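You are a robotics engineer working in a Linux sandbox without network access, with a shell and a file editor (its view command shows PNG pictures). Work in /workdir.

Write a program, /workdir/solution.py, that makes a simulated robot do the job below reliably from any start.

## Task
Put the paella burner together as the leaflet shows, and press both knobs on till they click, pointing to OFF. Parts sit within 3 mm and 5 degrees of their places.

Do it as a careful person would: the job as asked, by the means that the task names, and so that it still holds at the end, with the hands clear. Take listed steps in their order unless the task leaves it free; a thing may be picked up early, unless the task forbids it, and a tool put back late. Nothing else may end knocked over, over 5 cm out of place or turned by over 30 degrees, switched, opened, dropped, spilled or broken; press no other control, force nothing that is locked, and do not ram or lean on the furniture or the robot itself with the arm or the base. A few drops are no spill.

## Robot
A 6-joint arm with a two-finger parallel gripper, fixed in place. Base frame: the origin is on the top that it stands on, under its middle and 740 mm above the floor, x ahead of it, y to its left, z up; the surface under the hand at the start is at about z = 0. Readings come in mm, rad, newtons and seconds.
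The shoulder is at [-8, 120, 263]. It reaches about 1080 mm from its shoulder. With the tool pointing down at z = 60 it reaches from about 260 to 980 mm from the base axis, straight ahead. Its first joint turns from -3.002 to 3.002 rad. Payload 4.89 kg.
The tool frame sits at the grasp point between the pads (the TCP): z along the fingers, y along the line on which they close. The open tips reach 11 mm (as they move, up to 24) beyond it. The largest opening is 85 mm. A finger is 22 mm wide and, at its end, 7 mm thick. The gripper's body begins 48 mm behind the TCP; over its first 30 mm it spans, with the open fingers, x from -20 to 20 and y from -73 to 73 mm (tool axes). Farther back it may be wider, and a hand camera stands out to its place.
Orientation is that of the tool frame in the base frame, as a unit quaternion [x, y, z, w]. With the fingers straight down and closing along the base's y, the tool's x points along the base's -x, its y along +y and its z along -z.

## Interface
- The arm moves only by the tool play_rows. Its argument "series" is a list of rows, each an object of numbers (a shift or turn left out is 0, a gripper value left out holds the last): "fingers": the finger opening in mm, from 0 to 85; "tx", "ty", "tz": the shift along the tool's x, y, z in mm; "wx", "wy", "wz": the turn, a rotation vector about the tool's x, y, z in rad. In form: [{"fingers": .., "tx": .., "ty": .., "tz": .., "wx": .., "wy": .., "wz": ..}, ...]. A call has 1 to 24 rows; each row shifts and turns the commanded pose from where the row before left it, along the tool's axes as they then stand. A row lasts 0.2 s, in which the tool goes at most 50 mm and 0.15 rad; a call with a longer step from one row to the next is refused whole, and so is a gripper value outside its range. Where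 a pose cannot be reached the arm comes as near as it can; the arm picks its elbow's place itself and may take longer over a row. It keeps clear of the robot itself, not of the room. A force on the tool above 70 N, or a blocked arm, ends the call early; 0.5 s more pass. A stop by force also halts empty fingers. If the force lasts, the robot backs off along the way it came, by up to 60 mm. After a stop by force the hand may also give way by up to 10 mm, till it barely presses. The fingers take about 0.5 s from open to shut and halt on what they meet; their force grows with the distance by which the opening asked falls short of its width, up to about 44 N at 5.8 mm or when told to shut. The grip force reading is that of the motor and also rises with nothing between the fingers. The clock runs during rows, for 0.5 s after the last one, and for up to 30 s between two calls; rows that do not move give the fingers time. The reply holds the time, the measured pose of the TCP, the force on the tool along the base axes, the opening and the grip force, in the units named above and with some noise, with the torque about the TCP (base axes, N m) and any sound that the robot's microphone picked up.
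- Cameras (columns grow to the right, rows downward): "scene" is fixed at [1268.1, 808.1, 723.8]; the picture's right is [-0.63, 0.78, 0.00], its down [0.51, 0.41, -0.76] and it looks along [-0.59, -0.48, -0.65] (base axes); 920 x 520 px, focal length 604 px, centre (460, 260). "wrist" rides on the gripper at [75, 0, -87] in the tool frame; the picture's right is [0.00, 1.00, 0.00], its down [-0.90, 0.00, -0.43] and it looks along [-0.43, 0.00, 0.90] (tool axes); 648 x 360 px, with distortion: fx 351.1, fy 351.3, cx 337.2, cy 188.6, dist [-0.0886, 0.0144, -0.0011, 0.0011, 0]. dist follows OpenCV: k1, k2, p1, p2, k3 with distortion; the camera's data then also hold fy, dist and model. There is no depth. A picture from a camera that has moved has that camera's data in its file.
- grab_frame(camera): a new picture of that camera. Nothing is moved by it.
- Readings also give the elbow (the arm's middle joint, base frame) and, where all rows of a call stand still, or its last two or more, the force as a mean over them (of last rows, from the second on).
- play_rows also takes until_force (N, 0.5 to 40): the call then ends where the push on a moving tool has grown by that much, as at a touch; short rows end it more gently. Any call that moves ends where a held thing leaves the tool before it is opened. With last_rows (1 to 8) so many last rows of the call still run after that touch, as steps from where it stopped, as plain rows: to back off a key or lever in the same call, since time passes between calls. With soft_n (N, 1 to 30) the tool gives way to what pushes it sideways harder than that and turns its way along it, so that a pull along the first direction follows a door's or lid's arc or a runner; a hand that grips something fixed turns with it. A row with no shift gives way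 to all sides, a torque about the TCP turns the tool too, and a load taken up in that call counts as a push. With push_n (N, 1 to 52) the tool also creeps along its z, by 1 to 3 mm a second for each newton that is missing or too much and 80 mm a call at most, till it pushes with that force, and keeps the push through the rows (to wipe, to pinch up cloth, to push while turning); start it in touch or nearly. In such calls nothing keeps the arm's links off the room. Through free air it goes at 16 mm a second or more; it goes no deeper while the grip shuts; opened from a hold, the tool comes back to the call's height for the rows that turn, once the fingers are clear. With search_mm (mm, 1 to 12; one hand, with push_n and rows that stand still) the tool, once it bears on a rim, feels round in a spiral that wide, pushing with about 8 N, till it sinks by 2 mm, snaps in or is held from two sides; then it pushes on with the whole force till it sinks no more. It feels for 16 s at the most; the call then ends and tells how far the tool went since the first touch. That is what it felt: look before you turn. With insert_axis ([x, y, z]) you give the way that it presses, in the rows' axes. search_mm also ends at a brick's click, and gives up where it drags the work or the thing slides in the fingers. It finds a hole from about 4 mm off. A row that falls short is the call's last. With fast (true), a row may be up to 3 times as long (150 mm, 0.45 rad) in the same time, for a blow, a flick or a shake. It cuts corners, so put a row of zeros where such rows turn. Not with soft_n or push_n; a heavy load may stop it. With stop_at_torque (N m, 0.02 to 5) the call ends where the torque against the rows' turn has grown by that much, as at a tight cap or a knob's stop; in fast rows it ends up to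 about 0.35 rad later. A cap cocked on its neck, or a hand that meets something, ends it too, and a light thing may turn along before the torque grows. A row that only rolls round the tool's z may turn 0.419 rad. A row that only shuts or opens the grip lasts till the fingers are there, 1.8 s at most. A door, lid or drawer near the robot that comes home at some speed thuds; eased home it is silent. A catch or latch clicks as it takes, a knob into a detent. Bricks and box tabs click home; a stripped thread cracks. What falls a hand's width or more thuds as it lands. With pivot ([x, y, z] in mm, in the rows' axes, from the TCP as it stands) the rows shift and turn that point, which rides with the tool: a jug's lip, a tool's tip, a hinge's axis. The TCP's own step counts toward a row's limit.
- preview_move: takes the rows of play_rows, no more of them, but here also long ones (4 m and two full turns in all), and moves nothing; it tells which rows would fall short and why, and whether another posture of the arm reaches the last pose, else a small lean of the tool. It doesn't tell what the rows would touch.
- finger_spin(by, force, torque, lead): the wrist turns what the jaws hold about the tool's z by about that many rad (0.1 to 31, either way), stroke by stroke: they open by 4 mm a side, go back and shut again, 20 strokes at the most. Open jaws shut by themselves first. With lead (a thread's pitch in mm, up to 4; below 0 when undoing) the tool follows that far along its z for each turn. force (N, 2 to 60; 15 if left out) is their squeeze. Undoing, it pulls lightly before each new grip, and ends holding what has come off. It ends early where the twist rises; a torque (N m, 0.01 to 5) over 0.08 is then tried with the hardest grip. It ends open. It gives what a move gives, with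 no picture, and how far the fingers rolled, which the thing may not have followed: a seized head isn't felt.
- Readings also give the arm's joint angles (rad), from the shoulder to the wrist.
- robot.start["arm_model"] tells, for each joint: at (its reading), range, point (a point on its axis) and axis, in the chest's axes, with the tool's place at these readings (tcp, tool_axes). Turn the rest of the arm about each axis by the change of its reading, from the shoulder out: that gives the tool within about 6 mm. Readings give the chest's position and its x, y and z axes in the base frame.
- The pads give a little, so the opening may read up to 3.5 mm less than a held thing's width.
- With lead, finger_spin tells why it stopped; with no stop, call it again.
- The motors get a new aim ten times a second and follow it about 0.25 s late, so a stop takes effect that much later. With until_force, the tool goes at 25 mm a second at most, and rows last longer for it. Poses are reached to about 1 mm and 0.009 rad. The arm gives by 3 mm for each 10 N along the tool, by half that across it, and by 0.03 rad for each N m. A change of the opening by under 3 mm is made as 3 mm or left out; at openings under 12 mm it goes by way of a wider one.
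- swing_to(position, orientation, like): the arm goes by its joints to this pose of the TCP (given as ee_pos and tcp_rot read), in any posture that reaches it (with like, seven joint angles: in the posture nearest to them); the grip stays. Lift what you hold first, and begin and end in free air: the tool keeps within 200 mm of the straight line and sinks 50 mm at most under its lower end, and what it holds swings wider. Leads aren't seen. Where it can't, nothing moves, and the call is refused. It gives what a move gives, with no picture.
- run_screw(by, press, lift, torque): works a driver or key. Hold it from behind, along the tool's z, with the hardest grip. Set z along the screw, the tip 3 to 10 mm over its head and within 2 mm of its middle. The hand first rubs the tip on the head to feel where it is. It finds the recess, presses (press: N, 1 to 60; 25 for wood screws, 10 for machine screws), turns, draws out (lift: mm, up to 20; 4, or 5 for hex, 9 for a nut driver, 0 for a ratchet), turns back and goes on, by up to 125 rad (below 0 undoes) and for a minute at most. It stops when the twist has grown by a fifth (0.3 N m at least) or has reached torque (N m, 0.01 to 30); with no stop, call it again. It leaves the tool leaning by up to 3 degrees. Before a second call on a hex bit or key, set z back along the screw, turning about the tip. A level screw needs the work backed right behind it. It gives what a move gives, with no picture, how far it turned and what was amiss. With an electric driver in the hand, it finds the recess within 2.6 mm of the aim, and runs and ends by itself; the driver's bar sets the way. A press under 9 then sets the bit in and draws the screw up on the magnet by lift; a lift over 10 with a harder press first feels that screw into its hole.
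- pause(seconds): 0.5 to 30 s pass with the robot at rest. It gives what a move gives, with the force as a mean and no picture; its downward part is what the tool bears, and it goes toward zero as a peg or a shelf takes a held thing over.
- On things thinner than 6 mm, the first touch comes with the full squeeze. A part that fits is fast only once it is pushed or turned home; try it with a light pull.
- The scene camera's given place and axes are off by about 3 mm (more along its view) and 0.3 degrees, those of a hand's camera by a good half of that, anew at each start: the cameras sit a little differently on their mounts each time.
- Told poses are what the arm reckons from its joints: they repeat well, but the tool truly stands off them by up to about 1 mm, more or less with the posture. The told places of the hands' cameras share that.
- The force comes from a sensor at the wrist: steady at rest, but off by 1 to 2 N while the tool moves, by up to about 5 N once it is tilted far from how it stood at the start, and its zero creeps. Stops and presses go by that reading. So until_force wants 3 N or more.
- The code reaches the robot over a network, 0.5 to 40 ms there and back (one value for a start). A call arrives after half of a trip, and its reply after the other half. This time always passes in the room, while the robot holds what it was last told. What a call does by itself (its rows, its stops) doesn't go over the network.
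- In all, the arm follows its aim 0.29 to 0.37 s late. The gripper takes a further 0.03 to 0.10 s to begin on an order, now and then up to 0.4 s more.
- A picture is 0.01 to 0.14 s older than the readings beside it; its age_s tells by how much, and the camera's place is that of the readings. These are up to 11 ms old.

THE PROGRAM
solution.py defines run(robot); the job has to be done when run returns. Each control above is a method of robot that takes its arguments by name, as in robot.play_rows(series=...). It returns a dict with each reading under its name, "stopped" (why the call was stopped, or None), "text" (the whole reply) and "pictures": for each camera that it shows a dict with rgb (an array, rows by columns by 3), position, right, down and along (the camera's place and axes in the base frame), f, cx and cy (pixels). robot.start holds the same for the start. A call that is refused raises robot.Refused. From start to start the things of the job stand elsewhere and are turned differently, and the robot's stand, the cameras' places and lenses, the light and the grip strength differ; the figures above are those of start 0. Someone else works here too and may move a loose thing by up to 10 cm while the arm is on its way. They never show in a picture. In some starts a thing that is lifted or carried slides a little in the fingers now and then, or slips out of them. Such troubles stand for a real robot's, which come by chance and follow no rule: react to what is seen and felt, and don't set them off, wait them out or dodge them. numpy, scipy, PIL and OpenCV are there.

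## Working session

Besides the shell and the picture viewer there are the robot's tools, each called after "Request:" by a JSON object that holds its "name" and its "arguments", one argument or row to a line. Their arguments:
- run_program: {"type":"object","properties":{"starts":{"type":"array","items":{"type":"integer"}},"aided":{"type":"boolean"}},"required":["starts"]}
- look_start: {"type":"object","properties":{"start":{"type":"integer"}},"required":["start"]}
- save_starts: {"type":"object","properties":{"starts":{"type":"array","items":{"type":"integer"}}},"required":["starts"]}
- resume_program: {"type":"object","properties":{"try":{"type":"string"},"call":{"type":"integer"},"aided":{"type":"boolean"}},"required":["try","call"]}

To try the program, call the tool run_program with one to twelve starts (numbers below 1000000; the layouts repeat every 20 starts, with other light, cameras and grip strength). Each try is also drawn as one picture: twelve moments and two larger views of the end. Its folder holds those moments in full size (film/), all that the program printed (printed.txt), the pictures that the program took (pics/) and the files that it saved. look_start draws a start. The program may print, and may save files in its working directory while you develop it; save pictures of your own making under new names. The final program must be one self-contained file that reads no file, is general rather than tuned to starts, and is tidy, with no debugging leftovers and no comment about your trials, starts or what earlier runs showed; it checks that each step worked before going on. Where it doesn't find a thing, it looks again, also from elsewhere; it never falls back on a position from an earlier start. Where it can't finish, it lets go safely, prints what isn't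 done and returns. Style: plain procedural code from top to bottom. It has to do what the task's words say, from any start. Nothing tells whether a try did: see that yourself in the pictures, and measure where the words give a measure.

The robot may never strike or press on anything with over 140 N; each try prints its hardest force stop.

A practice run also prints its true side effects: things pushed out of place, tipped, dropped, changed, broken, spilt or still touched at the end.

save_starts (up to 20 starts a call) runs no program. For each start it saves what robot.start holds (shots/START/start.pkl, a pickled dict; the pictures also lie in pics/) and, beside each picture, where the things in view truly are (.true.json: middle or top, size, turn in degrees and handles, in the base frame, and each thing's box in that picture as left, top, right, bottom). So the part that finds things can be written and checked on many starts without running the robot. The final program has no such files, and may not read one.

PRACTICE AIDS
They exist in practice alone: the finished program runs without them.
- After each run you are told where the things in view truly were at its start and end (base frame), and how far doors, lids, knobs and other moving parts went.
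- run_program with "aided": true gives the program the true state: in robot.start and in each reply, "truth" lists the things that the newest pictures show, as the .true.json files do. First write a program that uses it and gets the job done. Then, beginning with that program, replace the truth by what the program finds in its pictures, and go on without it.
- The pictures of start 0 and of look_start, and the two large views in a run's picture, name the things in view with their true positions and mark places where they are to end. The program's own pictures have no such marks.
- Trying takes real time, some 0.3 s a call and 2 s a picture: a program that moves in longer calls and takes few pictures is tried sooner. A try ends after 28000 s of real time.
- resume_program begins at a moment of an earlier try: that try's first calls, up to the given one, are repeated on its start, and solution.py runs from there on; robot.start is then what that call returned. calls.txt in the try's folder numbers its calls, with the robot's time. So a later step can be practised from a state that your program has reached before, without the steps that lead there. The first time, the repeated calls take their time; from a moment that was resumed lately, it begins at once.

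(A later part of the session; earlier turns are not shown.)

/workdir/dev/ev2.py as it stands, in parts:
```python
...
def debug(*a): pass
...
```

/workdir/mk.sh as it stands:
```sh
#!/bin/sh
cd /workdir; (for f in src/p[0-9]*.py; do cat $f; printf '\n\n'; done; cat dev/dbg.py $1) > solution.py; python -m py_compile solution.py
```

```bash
    views = []
    if locate_frame(job):
        for x, distance, slant in ((170, 250, 25), (30, 340, 25)):
            views += look_at(job, apply(job["frame"]["T"], (x, 0, 60)), distance, slant * DEG, views)
    return views if views and track_frame(job, views, 6) else []


def find_rice_box(job, views):
    job["things"] = [t for t in job["things"] if t["kind"] != "rice box"]
    score, _, T = search(views, TEMPLATES["rice box"], table_area(job, -40), 6, every(10), solids_of(job))[0]
    debug("  rice", score, T)
    if score > 0.6:
        job["things"].append({"kind": "rice box", "T": T})


def find_furniture(job):
    """The table, the wall, the leaflet, the rice box and the frame, roughly, from the fixed camera."""
    views, stand = [look_from_afar(job)], SOLIDS["stand"]
    table = search(views, TEMPLATES["table"], around(np.zeros(2), 800), 12, every(2, 180))[0][2]
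    leaflet = search(views, TEMPLATES["leaflet"], apply(table, border(400, 230, 0, 10)), 6, every(2), stand)[0][2]
    job["table"] = table if leaflet[:3, 1] @ table[:3, 1] > 0 else table @ flat_pose(0, 0, 0, np.pi)
    job["frame"] = {"kind": "frame", "T": search(views, TEMPLATES["frame"], table_area(job), 5, every(3), stand)[0][2]}
    job["things"] = [{"kind": "stand", "T": np.eye(4)}, {"kind": "leaflet", "T": leaflet},
                     {"kind": "wall", "T": job["table"]}, job["frame"]]
    find_rice_box(job, views)


def sweep(job):
    """Pictures from high above: along the table and, with the camera turned, back again. Each sweep has other stops."""
    toward = np.sign(apply(inv(job["table"]), job["tool"][:3, 3])[0]) or 1
    shift, slant = (((0, 0), 8), ((-70, -90), 20), ((50, 70), 0))[job["sweeps"] % 3]
    job["sweeps"] += 1
    views = []
    for x, y, across in [(x, -90, 0) for x in range(480, -481, -240)] + [(x, -170, 90) for x in (-330, 0, 330)]:
        bearing = heading(job["table"][:3, 0]) + across * DEG
        target = apply(job["table"], (toward * x + shift[0], y + shift[1], 0))
        views += look_at(job, target, 520, slant * DEG, bearings=(bearing, bearing + np.pi))
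    return views


def calibrate(job):
    """Find how the hand's camera truly sits, from views all round the frame. Returns whether they agree."""
    frame, views = job["frame"], []
    for k, (x, distance, slant) in enumerate(((170, 200, 15), (20, 260, 40), (170, 210, 38), (20, 260, 15), (100, 300, 5), (100, 230, 30))):
        views += look_at(job, apply(frame["T"], (x, 0, 50)), distance, slant * DEG, bearings=[heading(frame["T"][:3, 3]) + (k - 2.5) * 60 * DEG])
    T, share, mount = fit("frame", frame["T"], views, solids_of(job, [frame]), np.array([8, 8, 4, 0.003, 0.003, 0.1]),
                          reaches=(12, 8, 6, 4, 3, 2, 1.5, 1.5), calibrate=True)
    debug("calibrate", len(views), share, T, mount)
    if share < 0.7 or len(views) < 4:
        return False
    move_frame(job, T)
    job["mount"] = job["mount"] @ mount
    return True


def calibrated_afar(job):
    """A picture from the fixed camera, whose pose is corrected by the frame in it."""
    view = look_from_afar(job)
    _, share, mount = fit("frame", job["frame"]["T"], [view], solids_of(job, [job["frame"]]), np.full(6, 1e-4),
                          reaches=(8, 6, 4, 3, 2, 1.5), calibrate=True)
    debug("    scene", share, mount)
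    if share > 0.7:
        job["scene mount"], view["T"] = job["scene mount"] @ mount, view["T"] @ mount
    return view


def find_loose_things(job, views):
    """List anew all that lies about on the table."""
    job["things"] = [t for t in job["things"] if t["kind"] in BULKY + ("frame",) or "seat" in t]
    leaflet = things_of(job, "leaflet")[0]
    leaflet["T"] = search(views, TEMPLATES["leaflet"], around(leaflet["T"][:3, 3], 110), 3, every(1), SOLIDS["stand"])[0][2]
    find_rice_box(job, views + [calibrated_afar(job)])
    for kind in ("large ring", "small ring", "knob", "support"):
        seats = [seat_pose(job, kind, seat) for seat in free_seats(job, kind)]
        found = candidates(kind, views, table_area(job, 25), solids_of(job), len(seats), seats) if seats else []
        for quality, T in found[:len(seats) + 1]: debug("  found", kind, quality, T)
        job["things"] += [{"kind": kind, "T": T, "setbacks": 0, "presses": 0} for quality, T in found[:len(seats)] if quality > 0.3]
    score, _, T = search(views, TEMPLATES["holder"], table_area(job), 3, every(4), solids_of(job))[0]
    debug("  holder", score, T)
    if score > 0.2:
        job["things"].append({"kind": "holder", "T": fit("holder", T, views, solids_of(job), ON_TABLE)[0]})


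''')
swap('def refine','def locate(job','''def refine(kind, T, views, others, sigma=LOOSE, axes=None, reaches=(6, 4, 3, 2, 1.5)):
    """The quality of a part's fit and its fitted pose. A ring's turn comes from its flame holes."""
    if kind in RADIUS and axes is None:
        sigma = np.r_[sigma[:5], 1e-4]
    fitted, share, _ = fit(kind, T, views, others, sigma, axes, reaches)
    if kind in RADIUS:
        fine, clearness = flame_hole_turn(kind, fitted, views, others)
        fitted = fitted @ flat_pose(0, 0, 0, fine if clearness > 0.008 else 0)
    return share * colour_share(kind, fitted, views, others), fitted


''')
s=s.replace("if found[0][0] < 0.8:","if found[0][0] < 0.7:")
swap('def inspect',None,'''def inspect(job, part):
    """Look at a part closely from two or more sides. Returns the views if its pose is now well known, else none."""
    kind = part["kind"]
    distance = {"large ring": 330, "small ring": 230}.get(kind, 200)
    for height, reach in ((distance + 40, 160), (480, 320)):
        views = look_at(job, middle_of(part), height, 12 * DEG)
        if views and locate(job, part, views, reach):
            break
    else:
        return []
    for _ in range(4):
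        views += look_at(job, middle_of(part), distance, 38 * DEG, views)
        if len(views) < 2 or not locate(job, part, views, 90):
            return []
        if kind not in RADIUS or seat_of(job, part) is not None:
            return views
        others = solids_of(job, [part])
        clearness = flame_hole_turn(kind, part["T"], views, others)[1]
        coarse, lead = spigot_turn(kind, part["T"], views, others)
        part["T"] = part["T"] @ flat_pose(0, 0, 0, coarse)
        debug("  ring turn", clearness, lead, part["T"])
        if clearness > 0.008 and lead > 0.15:
            return views
    return []''')
s=s.replace('''def seen_values(''','''def seat_pose(job, kind, seat):
    return job["frame"]["T"] @ SEATS[kind][seat]


def free_seats(job, kind):
    return [seat for seat in range(len(SEATS[kind])) if all(t.get("seat") != seat for t in things_of(job, kind))]


def peg_offsets(part, target):
    """How far each of a part's pegs is from its place, in the target's axes."""
    return apply(inv(target) @ part["T"], PEGS[part["kind"]]) - PEGS[part["kind"]]


def seat_of(job, part):
    """The seat that a part has entered with all its pegs, or None."""
    kind = part["kind"]
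    for seat in range(len(SEATS[kind])):
        target = seat_pose(job, kind, seat)
        offsets, angles = peg_offsets(part, target), rotvec(inv(target) @ part["T"])
        if (norm(offsets[:, :2], axis=1).max() < 2.5 and -3 < offsets[:, 2].max() < DEPTH[kind] - 2.5
                and abs(angles[2]) < 4 * DEG and norm(angles[:2]) < 7 * DEG):
            return seat
    return None


def seen_values(''',1)
open(p,'w').write(s)
E
cat > src/p5_planning.py <<'E'
# ---------------------------------------------------------------- grips

def grips_at(tip, closing, pointing, width, cost, inserts=True):
    """The two grips whose fingertips end at a point of a part; T is the tool's pose in the part's axes."""
    return [{"T": pose(tip - fingertip(width) * pointing, np.c_[np.cross(y, pointing), y, pointing]),
             "width": width, "cost": cost, "inserts": inserts} for y in (closing, -closing)]


def ring_grips(name):
    """A round tube turns between the pads, so they take in a leg as well; only the light ring can do without."""
    grips = []
    for leg, cost in zip(PEGS[name], (0, 2, 2)):
        for lean in np.array([0, 14, -14, 28, -28]) * DEG:
            for height, extra in ((8, 0), (13, 3)):
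                grips += grips_at(leg + height * Z, unit(leg), -turn(unit(leg) * lean) @ Z, 18, cost + extra + 4 * abs(lean))
    for out in circle(1, 12) if name == "small ring" else []:
        for along, across in ((0, 0), (25, 0), (-25, 0), (0, 20), (0, -20), (0, 40), (0, -40)):
            lean = turn(out * along * DEG) @ turn(np.cross(Z, out) * across * DEG)
            grips += grips_at(RADIUS[name] * out + 30 * Z - 13 * lean @ Z, lean @ out, -lean @ Z, 18, 4 + abs(along + across) / 20, False)
    return grips


def knob_grips():
    grips = []
    for lean in np.arange(-165, 181, 15) * DEG:
        for closing, width, cost in ((Y, 12.4, 0), (X, 31, 2)):
            pointing = -turn(closing * lean) @ Z
            if abs(lean) < 50 * DEG:
                grips += grips_at(Z * (7.5 + 11 * abs(np.sin(lean))), closing, pointing, width, cost + 3 * abs(lean))
            else:
                grips += grips_at(Z * 18 + 5 * pointing, closing, pointing, width, cost + 3, False)
                grips += grips_at(Z * 5 + 6 * pointing, closing, pointing, 32, 6, False)
    return grips


def support_grips():
    grips = []
    for lean in np.arange(-60, 61, 15) * DEG:
        pointing = -turn(Y * lean) @ Z
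        for height, cost in ((21, 0), (33, 2)):
            grips += grips_at(np.array([2, 0, height]) + 12 * pointing, Y, pointing, 16, cost + abs(lean))
    for lean in np.array([-150, -120, -90, 90, 120, 150, 180]) * DEG:
        pointing = -turn(Y * lean) @ Z
        grips += grips_at(np.array([0, 0, 17]) + 8 * pointing, Y, pointing, 16, 3, False)
    for up in (Y, -Y):
        for lean in np.arange(-40, 61, 10) * DEG:
            # Along the arm, on the head: the fingers pass just under the arm and end just over the table.
            pointing, across = -np.cos(lean) * up - np.sin(lean) * Z, np.cos(lean) * Z - np.sin(lean) * up
            offset = 18.2 * np.cos(lean) - 4 * abs(np.sin(lean)) - 12.5
            depth = (6 - offset * np.sin(lean) - 11 * abs(np.sin(lean))) / np.cos(lean)
            grips += grips_at(offset * across + depth * pointing, X, pointing, 16, 2 + 2 * abs(lean - 40 * DEG), lean > 25 * DEG)
        for lean in np.array([0, 20, -20, 40, -40]) * DEG:
            pointing, rise = -np.cos(lean) * up + np.sin(lean) * X, 11 * abs(np.sin(lean))
            grips += grips_at(np.array([30, 0, 26.1]) + (rise - 4.5) * up, Z, pointing, 15.8, 2 + 2 * abs(lean), False)
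            grips += grips_at(np.array([8 * np.sin(lean), 0, 5]) + (rise - 6) * up, Z, pointing, 58, 4 + 2 * abs(lean), False)
    return grips


def passes_part(kind, grip):
    """Whether the open hand stays off the part itself."""
    local = apply(inv(grip["T"]), SKIN[kind])
    return all((local @ s["planes"][:, :3].T + s["planes"][:, 3]).max(1).min() > 0.8 for s in hand_solids(round(grip["width"]) + 8))


GRIPS = {"small ring": ring_grips("small ring"), "large ring": ring_grips("large ring"), "support": support_grips(), "knob": knob_grips()}
GRIPS = {kind: [g for g in grips if passes_part(kind, g)] for kind, grips in GRIPS.items()}
STAND_OFF = 55.0


# ---------------------------------------------------------------- planning a move

def access(room, kind, T, grip):
    """Cost and opening for a grip on a part at T, or None. The hand comes and goes along its fingers, and rises shut."""
    tool = T @ grip["T"]
    if tool[2, 2] > -0.4 or any(clearance(room, raised(tool, up), grip["width"]) < 1.2 for up in (0, DEPTH[kind] + 8)):
        return None
    best = None
    for spare, cost in ((16, 0), (8, 0.7)):
        opening = grip["width"] + spare
        near, *further = (clearance(room, tool @ pose(-Z * back), opening) for back in (0, 14, 32, STAND_OFF))
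        cost += 3 / max(near, 1) + 8 / max(further[-1], 1) + 2 * (1 + tool[2, 2]) + 3 * max(0.7 - joints_for(tool)[2], 0)
        if min(near, *further) >= 1.2 and further[-1] > 5 and (best is None or cost < best["cost"]):
            best = {"cost": cost, "opening": opening, "short": 0}
    return best


def seating(room, kind, target, grip):
    """As access, for setting a part into a seat; where the fingers need the room, it is let go a little short."""
    if grip["inserts"] and clearance(room, raised(target, DEPTH[kind] + 35) @ grip["T"], grip["width"]) > 6:
        for short in {"knob": [0], "support": [0, 7, 9, 11, 13]}.get(kind, [0, 4.5, 5.5]):
            way = access(room, kind, raised(target, short), grip)
            if way:
                return dict(way, cost=way["cost"] + short / 5, short=short)
    return None


def stopovers(job, part, room):
    """For each of some free spots on the table, the best first: the poses in which a part can lie there, with their costs."""
    kind, here = part["kind"], middle_of(part)
    centre = SKIN[kind].mean(0)
    radius = norm(SKIN[kind] - centre, axis=1).max()
    spots = np.vstack([apply(job["table"], grid(range(-600, 601, 30), range(-300, 301, 30), [12])), (*here[:2], 12)])
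    edge = ((650, 350) - np.abs(apply(inv(job["table"]), spots)[:, :2])).min(1) - 30
    free = np.min([cKDTree(room["points"][room["points"][:, 2] < 130, :2]).query(spots[:, :2])[0], edge], 0) - radius
    costs = norm(spots - here, axis=1) / 250 + np.abs(norm(spots, axis=1) - 560) / 150 + 40 / np.clip(free, 1, 70)
    for _ in range(6):
        k = costs.argmin()
        if free[k] > 12 and np.isfinite(costs[k]):
            poses = [flat_pose(0, 0, job["frame"]["T"][2, 3], yaw) @ rest for rest in RESTS[kind][:3] for yaw in every(30)]
            yield [(pose((spots[k] - apply(T, centre)) * (1, 1, 0)) @ T, costs[k] + 3 * (0.5 < T[2, 2] < 0.9)) for T in poses]
        costs[norm(spots - spots[k], axis=1) < 80] = np.inf


def first_feasible(job, part, room, moves):
    """The cheapest of some moves for which there is a way from the part to its target."""
    for move in sorted(moves, key=lambda m: m["cost"])[:6]:
        grip, kind = move["grip"], part["kind"]
        start, goal = raised(part["T"], DEPTH[kind] + 8) @ grip["T"], raised(move["target"], DEPTH[kind] + 35) @ grip["T"]
        if plan_way(room, start, goal, grip["width"], apply(inv(grip["T"]), SKIN[kind][::3]), job["hub"]):
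            return move
    return None


def plan_move(job, part):
    """The next move of a part: to a seat or, where no one grip will do for that, to a better pose on the table."""
    kind, room, takes, ends, moves = part["kind"], obstacles(job, part), [], [], []
    for grip in GRIPS[kind]:
        taking = access(room, kind, part["T"], grip)
        cost = grip["cost"] + 2 * sum(grip is g for g in job["failed grips"])
        takes += [{"grip": grip, "taking": taking, "cost": cost + taking["cost"]}] if taking else []
    for seat in free_seats(job, kind):
        for take in takes:
            leaving = seating(room, kind, seat_pose(job, kind, seat), take["grip"])
            if leaving:
                moves.append(dict(take, seat=seat, target=seat_pose(job, kind, seat), leaving=leaving, cost=take["cost"] + leaving["cost"]))
    direct = first_feasible(job, part, room, moves)
    if direct or not takes:
        return direct
    for grip in GRIPS[kind]:
        ways = [seating(room, kind, seat_pose(job, kind, seat), grip) for seat in free_seats(job, kind)]
        ends += [(grip, grip["cost"] + min(way["cost"] for way in ways if way))] if any(ways) else []
    for poses in stopovers(job, part, room):
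        moves = []
        for T, cost in poses:
            onward = min((rest + way["cost"] for grip, rest in ends for way in [access(room, kind, T, grip)] if way), default=None)
            for take in sorted(takes, key=lambda t: t["cost"])[:12] if onward else []:
                leaving = access(room, kind, T, take["grip"])
                if leaving:
                    moves.append(dict(take, seat=None, target=T, leaving=leaving, cost=take["cost"] + leaving["cost"] + cost + onward))
        move = first_feasible(job, part, room, moves)
        if move:
            return move
    return None
E
cat > src/p6_steps.py <<'E'
# ---------------------------------------------------------------- handling a part

SLIPS = ([np.eye(4)] + [pose(shift) for shift in (5 * X, -5 * X, 5 * Z, 10 * Z, -4 * Z)]
         + [pose(rotation=turn(Y * angle * DEG)) for angle in (10, -10, 22, -22)])
SAGS = [pose(rotation=turn(axis * angle * DEG)) for axis, angle in ((X, 8), (X, -8), (X, 18), (X, -18), (Z, 6), (Z, -6))]


def leave(job, opening):
    """Open the fingers and draw the hand back along them."""
    job["held"] = None
    set_fingers(job, opening)
    start = job["aim"]
    glide(job, start @ pose(-Z * 12), 5)
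    glide(job, start @ pose(-Z * STAND_OFF))


def see_in_hand(job, part, views):
    """Measure how the held part sits in the fingers. Returns whether it was seen."""
    kind, expected, others = part["kind"], part["T"], solids_of(job)
    pads = job["tool"] @ pose(Z * (fingertip(job["opening"]) - (20 if kind in RADIUS else 10)))
    if kind in RADIUS:
        firm, loose, reaches = np.array([1, 0.5, 1, 0.1, 0.1, 0.1]), np.array([3, 1, 3, 0.1, 0.1, 0.1]), (24, 16, 12, 8, 6, 4, 3, 2, 1.5)
    else:
        firm, loose, reaches = np.array([1, 0.3, 0.1, 0.002, 0.01, 0.004]), np.array([3, 0.3, 3, 0.004, 0.1, 0.006]), (12, 8, 6, 4, 3, 2, 1.5)
    quality, T = refine(kind, expected, views, others, firm, pads, reaches)
    debug("    in hand", quality, inv(pads) @ T @ inv(expected) @ pads, job["opening"])
    for slip in SLIPS + (SAGS if kind in RADIUS else []):
        if quality < 0.7:
            slipped = refine(kind, pads @ slip @ inv(pads) @ expected, views, others, loose, pads, reaches)
            quality, T = slipped if slipped[0] > quality + 0.08 else (quality, T)
            if T is slipped[1]: debug("    slipped", quality, inv(pads) @ T @ inv(expected) @ pads)
    if quality > 0.35:
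        part["T"], part["in hand"] = T, inv(job["tool"]) @ T
    return quality > 0.35


def take(job, part, move):
    """Grip a part and lift it. Returns whether it is held."""
    grip, kind, opening = move["grip"], part["kind"], move["taking"]["opening"]
    set_fingers(job, opening)
    if not travel(job, part["T"] @ grip["T"] @ pose(-Z * STAND_OFF)):
        return False
    quality, T = refine(kind, part["T"], [look(job)], solids_of(job, [part]), np.repeat([0.1, 0.001], 3))
    debug("  before grip", quality, inv(part["T"]) @ T)
    if quality < 0.3:
        return False
    goal = T @ grip["T"]
    if glide(job, goal @ pose(-Z * 10), 5, until_force=8) and glide(job, goal, 2, until_force=8):
        rest(job)
        error = inv(job["tool"]) @ goal
        set_fingers(job, 0)
        debug("  gripped", error, job["opening"], job["robot"].pause(seconds=0.5)["finger_force"])
        if -5.5 < job["opening"] - grip["width"] < 2.5:
            # The pads square the part up, except within their own plane.
            part["in hand"] = pose(error[:3, 3] * (1, 0, 1), turn(Y * rotvec(error)[1])) @ inv(grip["T"])
            job["held"] = part
    if job["held"] is None:
        job["failed grips"].append(grip)
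        leave(job, opening)
        return False
    glide(job, raised(job["aim"], DEPTH[kind] + 8), 4)
    way = job["held"] and way_up(obstacles(job, part), job["aim"], 110, job["opening"], load_of(job))
    if way and follow(job, [way], 15):
        see_in_hand(job, part, [look(job)] + ([look_from_afar(job)] if kind in RADIUS else []))
    return job["held"] is not None


def hold_at(job, part, target, height, pace, force=10):
    """Bring the held part to a height over a target. Returns whether it met nothing on the way."""
    return glide(job, raised(target, height) @ inv(part["in hand"]), pace, until_force=force) and job["held"] is part


def lay_down(job, part, target, opening):
    """Lower the held part onto the table and let it go. Returns whether it got there."""
    if not travel(job, raised(target, 45) @ inv(part["in hand"])):
        return False
    see_in_hand(job, part, [look(job)] + ([look_from_afar(job)] if part["kind"] in RADIUS else []))
    if hold_at(job, part, target, 8, 5):
        hold_at(job, part, target, -5, 1.2, 7)
    debug("  laid", inv(target) @ part["T"])
    if job["held"] is None or peg_offsets(part, target)[:, 2].min() > 12:
        return False
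    leave(job, opening)
    return True


def set_aside(job, part):
    """Get rid of the held part: on a free spot or, if there is none, by lowering it where it is."""
    room, grip = obstacles(job, part), {"T": inv(part["in hand"]), "width": job["opening"] + 2}
    for poses in stopovers(job, part, room):
        ways = [(way["cost"] + cost + gap(T, part["T"])[1], way["opening"], T)
                for T, cost in poses for way in [access(room, part["kind"], T, grip)] if way]
        for _, opening, T in sorted(ways, key=lambda way: way[0])[:2]:
            if job["held"] is None or lay_down(job, part, T, opening):
                return
    if job["held"] is part:
        glide(job, raised(job["aim"], -job["aim"][2, 3]), 3, until_force=7)
        leave(job, job["opening"] + 16)


def line_up(job, part, seat):
    """Bring the held part just over its seat, by pictures that show both. Returns whether they did."""
    kind = part["kind"]
    for height in (DEPTH[kind] + 12, DEPTH[kind] + 5):
        views = [look(job)]
        if job["held"] is None or not track_frame(job, views):
            return False
        seen = see_in_hand(job, part, views + ([calibrated_afar(job)] if kind in RADIUS else []))
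        if not (seen and hold_at(job, part, seat_pose(job, kind, seat), height, 4)):
            return False
    return True


def insert(job, part, target, short):
    """Lower the held part into its seat, feeling for the hole if it lands on the rim. Returns whether it went in."""
    entered = DEPTH[part["kind"]] - 3.5
    hold_at(job, part, target, short - 0.5, 1.5)
    rest(job)
    debug("  lowered", inv(target) @ part["T"], peg_offsets(part, target)[:, 2], rest(job))
    if job["held"] is part and peg_offsets(part, target)[:, 2].mean() > entered:
        play(job, [{"tz": 0.0}], push_n=9, search_mm=4, insert_axis=(-job["tool"][2, :3]).tolist())
        debug("  felt", inv(target) @ part["T"], job["robot"].pause(seconds=0.5)["mean force"])
        job["aim"] = job["tool"]
    height = peg_offsets(part, target)[:, 2].mean()
    if job["held"] is part and short + 1 < height < entered:
        glide(job, raised(job["aim"], short - height), 1.5, until_force=16)
        debug("  further", inv(target) @ part["T"], rest(job))
    return job["held"] is part and peg_offsets(part, target)[:, 2].mean() < entered


def press_till_click(job):
    """Push straight down, harder and harder, until a click is heard, and ease off again. Returns whether it was."""
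    snaps, zero, start = job["snaps"], rest(job)[2], job["aim"]
    for depth in np.arange(2, 20, 1.3):
        glide(job, raised(start, -depth), 1.5)
        force = rest(job)[2] - zero
        debug("    press", depth, force, job["tool"][:3, 3] - start[:3, 3])
        if job["snaps"] > snaps or force > 38:
            break
    glide(job, raised(job["aim"], 0.3 * max(force, 0)), 2)
    return job["snaps"] > snaps


def put_in(job, part, seat, grip):
    """Carry the held part to a seat, set it in and let it go. Returns whether that worked."""
    kind = part["kind"]
    for _ in range(4):
        target = seat_pose(job, kind, seat)
        leaving = seating(obstacles(job, part), kind, target, grip)
        if not (leaving and travel(job, raised(target, DEPTH[kind] + 35) @ inv(part["in hand"]))):
            return False
        lined_up = line_up(job, part, seat)
        if lined_up and insert(job, part, seat_pose(job, kind, seat), leaving["short"]):
            if kind == "knob" and press_till_click(job):
                job["clicked"].add(seat)
            leave(job, leaving["opening"])
            return True
        glide(job, raised(job["aim"], DEPTH[kind] + 15), 4)
        if job["held"] is None or not (lined_up or measure_frame(job)) or job["held"] is None:
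            return False
    return False


def press_home(job, part, seat):
    """Push down with the shut fingertips on a part that is in its seat but not yet home."""
    kind, room = part["kind"], obstacles(job, part)
    offsets = peg_offsets(part, seat_pose(job, kind, seat))[:, 2]
    top = apply(part["T"], (*PEGS[kind][offsets.argmax(), :2], {"knob": 24, "support": 34}.get(kind, 39)))
    poses = [pose(top, turn(Z * yaw) @ turn(Y * (np.pi + lean * DEG))) @ pose(-Z * fingertip(0)) for lean in (0, 20) for yaw in every(30)]
    T = max(poses, key=lambda P: min(clearance(room, raised(P, up), 0) for up in (-offsets.max(), 30)) - 20 * P[2, 2] - gap(P, job["tool"])[1])
    set_fingers(job, 0)
    if travel(job, raised(T, 25)):
        glide(job, raised(T, -offsets.max() - 10), 1.5, until_force=15)
        debug("  pressed", job["tool"][:3, 3] - T[:3, 3])
        if kind == "knob" and (press_till_click(job) or part["presses"]):
            job["clicked"].add(seat)
        glide(job, raised(T, 25), 8)
    part["presses"] += 1


# ---------------------------------------------------------------- the job

def is_home(job, part, seat):
    target = seat_pose(job, part["kind"], seat)
    return (peg_offsets(part, target)[:, 2].max() < 2 and gap(target, part["T"])[1] < 4 * DEG
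            and (part["kind"] != "knob" or seat in job["clicked"]))


def advance(job, part):
    """Look at a part and do the next thing that it needs. Returns False if it is not to be seen."""
    views = inspect(job, part) or inspect(job, part)
    if not views:
        return False
    if part["T"][2, 3] > 45 and not track_frame(job, views):
        measure_frame(job)
    seat = seat_of(job, part)
    debug("  state", seat, [inv(seat_pose(job, part["kind"], s)) @ part["T"] for s in free_seats(job, part["kind"]) if gap(seat_pose(job, part["kind"], s), part["T"])[0] < 40])
    if seat is not None and is_home(job, part, seat):
        part["seat"] = seat
    elif seat is not None and part["presses"] < 2:
        press_home(job, part, seat)
    else:
        move, done = plan_move(job, part), False
        debug("  move", move and [move["seat"], move["cost"], move["grip"]["cost"], move["grip"]["width"], move["taking"]["opening"], move["leaving"]["opening"], move["leaving"]["short"], part["T"] @ move["grip"]["T"], move["target"]])
        if move and take(job, part, move):
            part["presses"] = 0
            if move["seat"] is None:
                done = lay_down(job, part, move["target"], move["leaving"]["opening"])
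            else:
                done = put_in(job, part, move["seat"], move["grip"])
        if job["held"] is part:
            set_aside(job, part)
        part["setbacks"] += not done
        job["last"] = part
    return True


def fit_all(job, kind):
    """Fill the seats of one kind. Returns whether all are filled."""
    for _ in range(6 + 6 * len(SEATS[kind])):
        if not free_seats(job, kind):
            break
        loose = [part for part in things_of(job, kind) if "seat" not in part]
        # The part just handled comes first, then those that are not upright, as they suit fewer seats.
        part = min(loose, key=lambda p: (p["setbacks"] - 1.5 * (p is job["last"]), p["T"][2, 2]), default=None)
        debug("==", kind, job["time"], part and part["T"])
        if part is None or not advance(job, part):
            measure_frame(job)
            find_loose_things(job, sweep(job))
    return not free_seats(job, kind)


def check_burner(job):
    """Look the whole burner over; a part that does not show in its place counts as loose again."""
    views = measure_frame(job)
    for part in [thing for thing in job["things"] if "seat" in thing]:
        quality, part["T"] = refine(part["kind"], part["T"], views, solids_of(job, [part]), np.repeat([0.5, 0.01], 3))
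        debug("check", part["kind"], quality, inv(seat_pose(job, part["kind"], part["seat"])) @ part["T"])
        if quality < 0.4 or seat_of(job, part) is None or not is_home(job, part, part["seat"]):
            del part["seat"]


def assemble(job):
    if not any(locate_frame(job) and calibrate(job) for _ in range(4)):
        return
    find_loose_things(job, sweep(job))
    if all(fit_all(job, kind) for kind in SEATS):
        check_burner(job)
        all(fit_all(job, kind) for kind in SEATS)


def run(robot):
    job = {"robot": robot, "held": None, "last": None, "mount": np.eye(4), "scene mount": np.eye(4),
           "failed grips": [], "clicked": set(), "snaps": 0, "sweeps": 0}
    note(job, robot.start)
    job["aim"] = job["hub"] = job["tool"]
    find_furniture(job)
    assemble(job)
    travel(job, job["hub"])
    missing = [f"{len(free_seats(job, kind))} {kind}(s)" for kind in SEATS if free_seats(job, kind)]
    print("Not fitted: " + ", ".join(missing) if missing else "The burner is assembled.")
    debug("END", job["time"], missing, time.process_time())
E
./mk.sh; cat > dev/ev2.py <<'E'
"""planner on truth layouts"""
exec(open('/workdir/dev/load.py').read())
import sys
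def debug(*a): pass
class Fake:
    def __init__(s,st): s.st=st
    def grab_frame(s,camera): return s.st
def true_job(n,side):
    st=pickle.load(open(f'/workdir/shots/{n}/start.pkl','rb'))
    job={"robot":Fake(st),"held":None,"mount":np.eye(4),"scene mount":np.eye(4),"failed grips":[],"snaps":0}
    note(job,st); job['aim']=job['hub']=job['tool']; find_furniture(job)
    for t in truth(n):
        c=np.array(t['centre']); yaw=t['yaw']*DEG; nm=t['name']
        if 'frame' in nm: job['frame']['T']=flat_pose(c[0],c[1],0,yaw)@pose((-80,0,0))
        if 'ring' in nm: job['things'].append({'kind':nm.split()[0]+' ring','T':flat_pose(c[0],c[1],0,yaw)})
        if 'knob' in nm: job['things'].append({'kind':'knob','T':flat_pose(c[0],c[1],0,yaw)})
        if 'holder' in nm: job['things'].append({'kind':'holder','T':flat_pose(c[0],c[1],0,yaw)})
        if nm=='pan support':
            tl=t['tilt']; R=turn(Z*(yaw+np.pi))@(turn(X*side*tl*DEG) if tl>55 else turn(Y*tl*DEG))
            if tl>80: R=turn(Z*(yaw+np.pi))@RESTS['support'][side<0][:3,:3]
            T=pose(c-R@(38.5,0,5),R)
            if tl>80: T[2,3]=8
            job['things'].append({'kind':'support','T':T,'tilt':tl})
    return job
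if __name__=='__main__':
  for n in map(int,sys.argv[1:]):
    job=true_job(n,1); out=[]; t0=time.time()
    for kind in SEATS:
        for part in sorted(things_of(job,kind),key=lambda p:p['T'][2,2]):
            s=kind[0]+str(part.get('tilt',''))+':'
            for k in range(3):
                m=plan_move(job,part)
                if not m: s+='FAIL'; break
                part['T']=m['target']; s+='%.0f'%m['cost']+('>' if m['seat'] is None else '')
                if m['seat'] is not None: part['seat']=m['seat']; break
            out.append(s)
    print(n,' '.join(out),'rice' if things_of(job,'rice box') else 'NORICE','%.0fs'%(time.time()-t0),flush=True)
E
cd dev; export OMP_NUM_THREADS=1 OPENBLAS_NUM_THREADS=1; (python ev2.py 0 1 2 3 4 5 6 7 8 9 > /tmp/e1 2>&1 & python ev2.py 10 11 12 13 14 15 16 17 18 19 > /tmp/e2 2>&1; wait); cat /tmp/e1 /tmp/e2
```

```text
0 s:12>2 l:2 s90:8 s32:1 s0:2 k:1 k:1 rice 6s
1 s:7 l:2 s90:8 s32:1 s0:2 k:2 k:1 rice 4s
2 s:7 l:3 s90:15>8 s32:4 s0:2 k:1 k:1 NORICE 8s
3 s:2 l:2 s90:20>9 s90:16>8 s0:3 k:1 k:1 NORICE 11s
4 s:4 l:2 s90:17>8 s90:14>1 s0:1 k:1 k:1 rice 11s
5 s:7 l:3 s90:8 s0:2 s0:2 k:1 k:1 rice 3s
6 s:12>2 l:2 s90:18>8 s90:16>8 s90:13>1 k:2 k:1 rice 17s
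7 s:7 l:5 s32:2 s0:2 s0:2 k:1 k:1 rice 3s
8 s:4 l:2 s32:1 s7:1 s0:1 k:1 k:1 rice 5s
9 s:4 l:5 s90:16>8 s90:8 s0:2 k:1 k:1 rice 9s
10 s:14>4 l:3 s90:17>8 s90:8 s0:2 k:1 k:1 rice 8s
11 s:4 l:2 s90:18>8 s90:8 s0:2 k:5 k:2 rice 8s
12 s:7 l:2 s90:8 s90:14>1 s0:1 k:1 k:1 rice 8s
13 s:7 l:2 s90:16>8 s32:1 s0:1 k:1 k:1 NORICE 7s
14 s:7 l:2 s90:8 s90:16>8 s10:1 k:4 k:1 rice 7s
15 s:11>2 l:3 s90:8 s90:8 s90:13>1 k:1 k:1 rice 8s
16 s:13>3 l:5 s90:8 s32:2 s0:1 k:1 k:1 rice 4s
17 s:13>4 l:5 s90:8 s90:14>1 s0:2 k:1 k:1 NORICE 8s
18 s:12>2 l:2 s90:8 s0:1 s0:1 k:1 k:1 rice 6s
19 s:12>2 l:5 s90:8 s90:17>9 s0:2 k:1 k:1 rice 8s
```

```bash
cd /workdir
./mk.sh
```

```text
(no output)
```

Request:
{"name": "run_program", "arguments": {
  "starts": [0,5,3]
}}

```text
start 0: the program ran to its end; ended at 792 s after 461 calls; force stops 0; side effects: none; picture: runs/018_start0/film.png
truly, at the start (base frame, mm): burner frame middle [618.0, 294.0, 43.0], turned -92.0 degrees; small burner ring middle [213.0, 118.0, 20.0], turned -165.0 degrees; large burner ring middle [946.0, 212.0, 20.0], turned -158.0 degrees; pan support middle [38.0, 359.0, 7.0], turned -13.0 degrees; pan support middle [411.0, 272.0, 6.0], turned -91.0 degrees; pan support middle [223.0, 320.0, 35.0], turned 180.0 degrees; gas knob middle [313.0, 238.0, 12.0], turned 13.0 degrees; gas knob middle [344.0, 394.0, 12.0], turned -118.0 degrees; support holder middle [215.0, 365.0, 27.0], turned 180.0 degrees
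truly, at the end (base frame, mm): burner frame middle [618.0, 294.0, 43.0], turned -92.0 degrees; small burner ring middle [213.0, 118.0, 20.0], turned -165.0 degrees; large burner ring middle [946.0, 212.0, 20.0], turned -158.0 degrees; pan support middle [38.0, 359.0, 7.0], turned -13.0 degrees; pan support middle [411.0, 272.0, 6.0], turned -91.0 degrees; pan support middle [223.0, 320.0, 35.0], turned 180.0 degrees; gas knob middle [313.0, 238.0, 12.0], turned 13.0 degrees; gas knob middle [344.0, 394.0, 12.0], turned -118.0 degrees; support holder middle [215.0, 365.0, 27.0], turned 180.0 degrees
Not fitted: 1 small ring(s), 1 large ring(s), 3 support(s), 2 knob(s)

start 5: the program ran to its end; ended at 639 s after 436 calls; force stops 0; side effects: none; picture: runs/018_start5/film.png
truly, at the start (base frame, mm): burner frame middle [561.0, 235.0, 43.0], turned -15.0 degrees; small burner ring middle [244.0, 113.0, 20.0], turned -153.0 degrees; large burner ring middle [934.0, 63.0, 20.0], turned 101.0 degrees; pan support middle [223.0, 360.0, 35.0], turned -180.0 degrees; pan support middle [223.0, 315.0, 35.0], turned -180.0 degrees; pan support middle [147.0, 428.0, 6.0], turned 4.0 degrees; gas knob middle [303.0, 392.0, 12.0], turned 177.0 degrees; gas knob middle [109.0, 323.0, 12.0], turned 130.0 degrees; support holder middle [215.0, 315.0, 27.0], turned -180.0 degrees
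truly, at the end (base frame, mm): burner frame middle [561.0, 235.0, 43.0], turned -15.0 degrees; small burner ring middle [484.0, 256.0, 76.0], turned -15.0 degrees; large burner ring middle [484.0, 256.0, 76.0], turned -15.0 degrees; pan support middle [406.0, 178.0, 89.0], turned -135.0 degrees; pan support middle [591.0, 226.0, 89.0], turned -15.0 degrees; pan support middle [457.0, 363.0, 89.0], turned 105.0 degrees; gas knob middle [669.0, 174.0, 80.0], turned -15.0 degrees; gas knob middle [685.0, 232.0, 80.0], turned -15.0 degrees; support holder middle [215.0, 315.0, 27.0], turned -180.0 degrees
The burner is assembled.

start 3: the program ran to its end; ended at 895 s after 559 calls; force stops 0; side effects: none; picture: runs/018_start3/film.png
truly, at the start (base frame, mm): burner frame middle [590.0, -155.0, 43.0], turned 3.0 degrees; small burner ring middle [881.0, -71.0, 20.0], turned 6.0 degrees; large burner ring middle [259.0, -190.0, 20.0], turned -95.0 degrees; pan support middle [826.0, -365.0, -13.0], turned -70.0 degrees; pan support middle [1051.0, -215.0, 6.0], turned -38.0 degrees; pan support middle [927.0, -203.0, 6.0], turned -15.0 degrees; gas knob middle [632.0, -354.0, 12.0], turned 139.0 degrees; gas knob middle [720.0, -346.0, 12.0], turned -59.0 degrees
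truly, at the end (base frame, mm): burner frame middle [590.0, -154.0, 43.0], turned 3.0 degrees; small burner ring middle [511.0, -158.0, 76.0], turned 3.0 degrees; large burner ring middle [511.0, -158.0, 76.0], turned 3.0 degrees; pan support middle [451.0, -65.0, 89.0], turned 123.0 degrees; pan support middle [460.0, -256.0, 89.0], turned -117.0 degrees; pan support middle [621.0, -152.0, 89.0], turned 3.0 degrees; gas knob middle [709.0, -119.0, 80.0], turned 3.0 degrees; gas knob middle [712.0, -179.0, 80.0], turned 3.0 degrees
The burner is assembled.
```

```bash
cd /workdir; head -40 runs/018_start0/log.txt | cut -c1-200; tail -1 runs/018_start0/log.txt; echo; grep -v "locate\|  found\|scene" runs/018_start5/log.txt | cut -c1-170 | head -150
```

```text
  rice 0.903 (1074.0 -90.0 0.0|0.0 0.0 -160.0)
  find frame 0.896 (622.2 375.0 -0.5|-0.0 0.0 -92.0)
calibrate 6 0.923 (622.9 373.9 -0.9|0.1 -0.1 -92.2) (-1.2 0.5 -1.3|-0.1 -0.0 0.2)
    scene 0.95 (-1.9 1.2 -4.2|0.0 -0.2 0.5)
  rice 0.884 (1074.0 -108.0 0.0|0.0 0.0 -170.0)
  found large ring 0.84 (947.8 211.9 -0.0|0.0 0.0 -1.1)
  found large ring 0.000209 (620.4 372.0 49.1|-2.3 0.9 -92.2)
  found small ring 0.878 (215.4 117.4 -1.2|-0.9 -0.0 7.4)
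  found small ring 0.000242 (625.9 387.7 47.0|2.5 12.0 -91.9)
  found knob 0.869 (346.7 394.3 -1.1|-0.0 -0.5 -119.0)
  found knob 0.859 (315.4 237.5 -1.1|-0.8 0.3 10.4)
  found knob 0.0286 (645.2 162.3 68.4|2.0 -0.9 -93.6)
  found support 0.916 (417.6 232.9 7.1|-89.3 3.3 89.1)
  found support 0.862 (73.2 351.2 17.7|-0.1 32.5 167.1)
  found support 0.645 (187.3 320.5 27.4|0.6 -0.4 -0.1)
  found support 0.139 (627.2 223.6 86.7|-9.8 -6.4 90.3)
  holder 0.332 (218.0 365.0 0.0|0.0 0.0 0.0)
== small ring 60 (215.4 117.4 -1.2|-0.9 -0.0 7.4)
      ~ no way (856.8 221.1 406.2|180.0 2.9 -100.0) (235.0 103.4 197.2|180.0 7.0 -40.0)
      ~ no way (856.8 221.1 406.2|180.0 2.9 -100.0) (239.3 110.8 197.2|180.0 7.0 -20.0)
      ~ no way (856.8 221.1 406.2|180.0 2.9 -100.0) (214.6 116.8 264.7|-180.0 -5.0 -120.0)
      ~ no way (856.8 221.1 406.2|180.0 2.9 -100.0) (213.9 117.4 264.7|-180.0 -5.0 -140.0)
      ~ no way (856.8 221.1 406.2|180.0 2.9 -100.0) (213.4 118.3 264.7|-180.0 -5.0 -160.0)
      ~ no way (856.8 221.1 406.2|180.0 2.9 -100.0) (213.2 119.3 264.7|180.0 -5.0 180.0)
      ~ no way (856.8 221.1 406.2|180.0 2.9 -100.0) (199.8 91.2 404.1|-180.0 -5.0 -120.0)
      ~ no way (856.8 221.1 406.2|180.0 2.9 -100.0) (210.4 87.3 404.1|180.0 -5.0 -100.0)
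      ~ no way (856.8 221.1 406.2|180.0 2.9 -100.0) (191.2 98.4 404.1|-180.0 -5.0 -140.0)
      ~ no way (856.8 221.1 406.2|180.0 2.9 -100.0) (221.7 87.3 404.1|-180.0 -5.0 -80.0)
      ~ no way (856.8 221.1 406.2|180.0 2.9 -100.0) (185.6 108.2 404.1|-180.0 -5.0 -160.0)
      ~ no way (856.8 221.1 406.2|180.0 2.9 -100.0) (232.3 91.2 404.1|180.0 -5.0 -60.0)
      ~ no way (856.8 221.1 406.2|180.0 2.9 -100.0) (235.0 103.4 197.2|180.0 7.0 -40.0)
      ~ no way (856.8 221.1 406.2|180.0 2.9 -100.0) (239.3 110.8 197.2|180.0 7.0 -20.0)
      ~ no way (856.8 221.1 406.2|180.0 2.9 -100.0) (214.6 116.8 264.7|-180.0 -5.0 -120.0)
      ~ no way (856.8 221.1 406.2|180.0 2.9 -100.0) (213.9 117.4 264.7|-180.0 -5.0 -140.0)
      ~ no way (856.8 221.1 406.2|180.0 2.9 -100.0) (213.4 118.3 264.7|-180.0 -5.0 -160.0)
      ~ no way (856.8 221.1 406.2|180.0 2.9 -100.0) (213.2 119.3 264.7|180.0 -5.0 180.0)
      ~ no way (856.8 221.1 406.2|180.0 2.9 -100.0) (199.8 91.2 404.1|-180.0 -5.0 -120.0)
      ~ no way (856.8 221.1 406.2|180.0 2.9 -100.0) (210.4 87.3 404.1|180.0 -5.0 -100.0)
      ~ no way (856.8 221.1 406.2|180.0 2.9 -100.0) (191.2 98.4 404.1|-180.0 -5.0 -140.0)
      ~ no way (856.8 221.1 406.2|180.0 2.9 -100.0) (221.7 87.3 404.1|-180.0 -5.0 -80.0)
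END 792 [1 small ring(s) 1 large ring(s) 3 support(s) 2 knob(s)] 229

  rice 0.877 (1074.0 -162.0 0.0|0.0 0.0 -160.0)
  find frame 0.95 (485.5 253.7 -0.4|0.0 0.0 -15.5)
calibrate 6 0.904 (484.6 254.6 -1.3|-0.1 0.2 -15.2) (1.0 -1.2 -0.8|-0.0 0.0 -0.3)
      ~ no way (379.4 166.0 411.0|179.9 -21.0 -180.0) (139.5 166.0 411.1|180.0 -21.0 180.0)
      ~ no way (379.4 166.0 411.0|179.9 -21.0 -180.0) (162.3 166.0 406.2|180.0 3.0 -0.0)
  rice 0.852 (1074.0 -156.0 0.0|0.0 0.0 -160.0)
  holder 0.331 (215.0 314.0 0.0|0.0 0.0 0.0)
== small ring 57.6 (243.6 112.7 -1.1|-0.0 0.3 3.4)
      ~ no way (250.4 105.4 198.7|-179.9 -5.0 119.8) (265.2 149.2 155.2|180.0 21.0 60.0)
  ring turn 0.0465 0.472 (244.1 112.7 -1.2|-0.3 -0.2 -153.3)
  state None []
  move [0 7.34 5.98 18 34 34 0 (253.1 167.2 34.8|179.8 -14.3 176.8) (484.8 254.6 54.7|-0.1 0.2 -15.2)]
  before grip 0 (0.0 0.0 0.0|0.0 0.0 0.0)
== small ring 87.8 (244.1 112.7 -1.2|-0.3 -0.2 -153.3)
  ring turn 0.0466 0.00161 (196.7 160.7 -1.2|0.2 -0.3 -138.9)
  ring turn 0.0445 0.402 (196.8 160.7 -1.3|-0.0 -0.3 -138.9)
  state None []
  move [0 8.81 5.98 18 26 34 0 (192.0 215.9 34.3|-179.8 -14.3 -169.0) (484.8 254.6 54.7|-0.1 0.2 -15.2)]
  before grip 0.782 (-0.4 -0.1 -0.1|0.0 -0.0 -0.0)
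  gripped (-0.1 -0.2 0.3|-0.1 0.2 0.1) 18 30
    in hand 0.704 (-0.5 0.9 -0.9|1.3 0.5 -4.2) 18
    frame 0.884 (0.1 -0.1 -0.0|0.0 0.0 -0.0)
    in hand 0.618 (1.2 1.1 -0.6|-0.2 0.4 -0.1) 18
    frame 0.912 (0.0 0.0 -0.0|0.0 0.0 -0.0)
    in hand 0.633 (0.2 0.1 -0.4|-0.3 0.0 -0.1) 18
  lowered (-0.6 0.1 1.2|0.1 0.1 0.2) [1.17 1.39 1.2] [0.4 -0.04 1.4]
  further (-0.6 0.1 1.1|0.1 0.1 0.2) [-0.64 -0.34 6.7]
== small ring 169 (484.4 254.6 55.8|0.1 0.3 -15.2)
    frame 0.93 (-0.1 0.3 0.0|0.0 -0.0 0.1)
  state 0 [(-0.2 -0.1 0.2|-0.7 -0.5 0.0)]
== large ring 178 (933.7 62.0 -1.8|-0.2 0.2 -0.9)
  ring turn 0.0316 0.486 (933.9 61.9 -1.8|0.1 0.0 100.9)
  state None []
  move [0 3.08 0 18 34 34 4.5 (943.5 171.5 29.6|-179.9 -0.1 175.1) (484.8 254.9 54.7|-0.0 0.2 -15.2)]
  before grip 0.835 (0.1 -0.0 -0.0|0.0 0.0 -0.3)
  gripped (0.2 0.0 0.0|-0.2 0.3 0.1) 16.5 29.6
    in hand 0.66 (0.3 0.7 -0.1|1.3 1.3 3.8) 16.5
    frame 0.898 (0.2 -0.0 -0.0|0.0 0.0 -0.1)
    in hand 0.764 (0.9 0.9 -1.2|-0.1 -0.2 -0.2) 16.5
    frame 0.882 (-0.0 -0.0 0.0|0.0 0.0 -0.0)
    in hand 0.797 (-0.2 0.1 -0.2|-0.2 -0.1 -0.1) 16.5
  lowered (-0.1 0.0 6.5|-0.1 -0.1 0.1) [6.63 6.26 6.54] [-0.66 0.03 3.08]
  further (-0.1 0.0 6.7|-0.0 0.0 0.1) [-2.65 -0.33 8.83]
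== large ring 236 (485.0 254.8 61.3|-0.1 0.2 -15.1)
    frame 0.908 (-0.4 0.0 0.0|0.0 -0.0 0.1)
  state 0 [(0.0 -0.3 -0.2|0.1 0.2 -0.1)]
== support 246 (184.3 435.5 6.1|-90.0 3.4 -176.7)
  state None []
  move [1 9.21 2.35 16 32 32 9 (185.3 421.7 27.4|175.7 -30.4 95.7) (446.5 399.9 83.8|-0.2 0.1 -75.2)]
  before grip 0.411 (-0.1 0.0 -0.1|0.0 0.0 -0.0)
  gripped (0.2 -0.3 0.6|0.1 0.0 -0.0) 16.1 29.3
    in hand 0.777 (0.4 0.4 0.0|0.0 -0.1 -0.1) 16.1
    frame 0.844 (1.0 0.5 -0.0|-0.0 -0.0 -0.2)
    in hand 0.748 (1.4 -0.8 0.0|-0.0 0.2 0.1) 16.1
    frame 0.706 (-0.6 -0.2 -0.0|-0.0 -0.0 0.3)
    in hand 0.735 (0.1 -0.1 0.0|0.0 0.0 -0.1) 16.1
  lowered (0.5 0.3 8.7|-0.2 0.1 0.1) [8.71] [-0.43 -0.65 -1.73]
== support 299 (447.1 399.6 92.5|-0.4 0.2 -75.0)
    frame 0.922 (-0.4 -0.1 0.0|0.0 -0.0 -0.2)
  state 1 [(0.0 0.2 0.5|-0.3 3.0 0.0)]
== support 310 (184.1 361.1 33.2|6.5 1.1 0.5)
  state None []
  move [2 1.3 0 16 32 32 0 (187.9 359.6 61.2|179.9 -0.6 -180.0) (378.2 149.6 84.0|0.1 0.1 44.7)]
  before grip 0.673 (0.0 -0.1 -0.0|0.0 -0.0 0.0)
  gripped (0.7 -0.0 0.1|0.0 -0.2 0.2) 16.1 29.4
    in hand 0.719 (0.6 -0.2 0.0|0.0 -0.1 -0.1) 16.1
    frame 0.853 (-0.6 -0.4 -0.0|0.0 -0.0 0.1)
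    in hand 0.624 (0.3 -0.2 0.0|-0.0 0.3 0.0) 16.1
    slipped 0.881 (-0.4 -0.2 1.5|0.0 4.7 0.0)
    frame 0.99 (0.0 0.3 -0.0|-0.0 -0.0 -0.0)
    in hand 0.861 (-0.2 0.2 0.0|-0.0 0.0 0.0) 16.1
  lowered (0.5 -0.4 0.1|-0.1 -0.1 0.1) [0.118] [0.02 -0.08 2.5]
== support 361 (378.4 149.6 84.2|0.0 0.1 44.9)
    frame 0.924 (0.1 -0.2 -0.0|-0.0 -0.0 -0.0)
  state 2 [(0.7 -0.6 0.0|-0.7 2.5 -0.0)]
== support 370 (184.5 314.3 32.0|1.8 -0.1 0.2)
  state None []
  move [0 1.3 0 16 32 32 0 (187.9 314.4 61.3|-179.8 -0.5 179.9) (629.1 215.5 83.2|0.1 -0.2 164.7)]
  before grip 0.686 (-0.0 0.1 -0.0|-0.0 0.0 0.0)
  gripped (0.5 -0.3 -0.3|-0.1 0.2 0.1) 16.1 30
    in hand 0.842 (0.1 -0.1 0.0|0.1 -0.3 -0.1) 16.1
    frame 0.952 (0.5 -0.5 0.0|0.0 -0.0 0.0)
    in hand 0.829 (1.1 0.6 0.0|0.1 -0.0 -0.2) 16.1
    frame 0.951 (0.1 -0.2 0.0|0.0 -0.0 -0.0)
    in hand 0.821 (-0.2 0.2 0.0|0.0 -0.2 -0.0) 16.1
  lowered (-0.7 0.3 0.2|0.1 0.1 0.0) [0.244] [-0.57 0.21 3.84]
== support 425 (630.1 214.4 83.4|0.2 -0.1 164.8)
    frame 0.956 (-0.1 0.6 0.0|0.0 -0.0 -0.0)
  state 0 [(0.6 1.2 0.6|1.6 2.7 0.2)]
== knob 434 (107.9 322.3 -1.0|0.1 -1.8 129.3)
  state None []
  move [1 1.4 0 12.4 28.4 28.4 0 (109.7 322.2 29.7|179.7 0.0 -50.3) (685.5 231.1 66.1|-0.0 0.2 -15.3)]
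  before grip 0.811 (0.0 -0.1 0.0|0.0 0.0 -0.0)
  gripped (0.3 0.4 -0.3|0.2 -0.0 0.1) 12.8 30.3
    in hand 0.577 (0.4 0.1 0.0|-0.0 0.2 0.0) 12.8
    slipped 0.785 (-0.9 0.1 1.7|-0.0 2.6 -0.0)
      ~ 469 thud stopped in row 7: the held thing left the tool; the commanded pose is  [-0.4 0.2 0.5]
== knob 469 (178.0 352.5 129.4|0.1 2.2 110.1)
  state None []
  move [1 1.43 0 12.4 28.4 28.4 0 (123.5 330.7 29.4|179.2 -0.3 -53.5) (685.5 231.1 66.1|-0.0 0.2 -15.3)]
  before grip 0.777 (-0.0 -0.0 -0.0|-0.0 -0.0 0.0)
  gripped (0.2 -0.2 0.5|0.1 0.1 -0.0) 12.8 29.9
    in hand 0.612 (0.5 0.1 0.0|-0.0 0.0 -0.0) 12.8
    slipped 0.774 (-0.6 0.1 0.9|0.0 2.6 -0.1)
    frame 0.881 (0.5 -0.1 0.0|-0.0 -0.0 0.1)
    in hand 0.769 (-1.2 0.1 -0.0|0.0 -0.4 -0.0) 12.8
    frame 0.888 (-0.1 0.0 0.0|-0.0 -0.0 -0.0)
    in hand 0.811 (-0.0 -0.1 0.0|0.0 -0.2 -0.0) 12.8
  lowered (0.4 0.4 1.3|0.1 -0.0 0.0) [1.27] [0.2 -0.05 3.39]
  further (0.6 0.4 1.1|0.1 -0.0 0.0) [-0.48 -0.23 5.08]
    press 2 4.59 [0.704 0.226 2.64]
    press 3.3 6.99 [0.704 0.126 2.54]
    press 4.6 9.12 [0.704 0.326 2.14]
      ~ 530 snap None [-4.4 -0.9 17.5]
    press 5.9 11.5 [0.604 0.0259 1.24]
== knob 538 (686.4 231.2 65.5|-0.1 0.3 -15.2)
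    frame 0.913 (0.1 -0.4 0.0|0.0 -0.0 0.0)
  state 1 [(-0.1 -0.0 0.4|-0.9 -0.1 -0.7)]
== knob 547 (301.8 392.0 -1.9|1.2 -0.5 179.8)
  state None []
  move [0 1.43 0 12.4 28.4 28.4 0 (303.9 391.7 29.2|179.6 0.1 -3.3) (670.1 172.8 66.1|-0.0 0.2 -15.2)]
  before grip 0.691 (0.0 0.2 0.0|-0.0 0.0 0.0)
  gripped (-0.3 0.4 0.1|0.0 -0.0 -0.1) 13.2 29.4
    in hand 0.526 (0.1 0.6 0.0|-0.0 0.2 -0.0) 13.2
    slipped 0.674 (-0.8 0.6 1.2|-0.0 2.0 -0.1)
    frame 0.891 (-0.6 0.4 -0.0|-0.0 0.0 -0.0)
    in hand 0.733 (-0.6 -0.4 0.0|0.0 -0.1 0.0) 13.2
    frame 0.879 (0.4 0.2 0.0|0.0 -0.0 -0.0)
    in hand 0.763 (-0.4 -0.1 0.0|-0.0 -0.1 0.0) 13.2
  lowered (0.3 0.5 0.9|-0.0 0.1 -0.0) [0.937] [-0.45 0.62 5.2]
    press 2 5.28 [0.581 0.35 1.24]
    press 3.3 7.68 [0.581 0.35 1.14]
    press 4.6 9.91 [0.581 0.35 1.04]
      ~ 608 snap None [-5.5 -0.5 15.8]
    press 5.9 10.6 [0.481 0.15 0.238]
== knob 616 (670.2 173.5 65.9|0.0 0.4 -15.3)
    frame 0.877 (0.0 -0.5 0.0|0.0 -0.0 0.0)
  state 0 [(-0.1 0.0 0.2|0.4 -0.1 0.3)]
  find frame 0.64 (484.0 254.8 -1.4|0.0 0.0 -15.2)
    frame 0.934 (0.4 -0.2 0.0|-0.0 0.0 0.0)
check large ring 0.806 (0.3 0.1 0.4|0.3 0.1 -0.1)
check small ring 0.746 (-0.1 0.6 0.2|0.1 -0.2 0.0)
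check knob 0.905 (0.0 0.1 0.2|0.4 0.0 0.3)
check knob 0.89 (0.1 -0.0 0.2|-0.8 0.1 -0.7)
check support 0.812 (0.1 0.6 0.4|-0.6 3.0 0.3)
check support 0.861 (0.8 -0.6 0.5|-0.5 2.6 -0.2)
check support 0.765 (0.2 0.8 0.5|1.7 2.6 0.1)
END 639 [] 51.7
```

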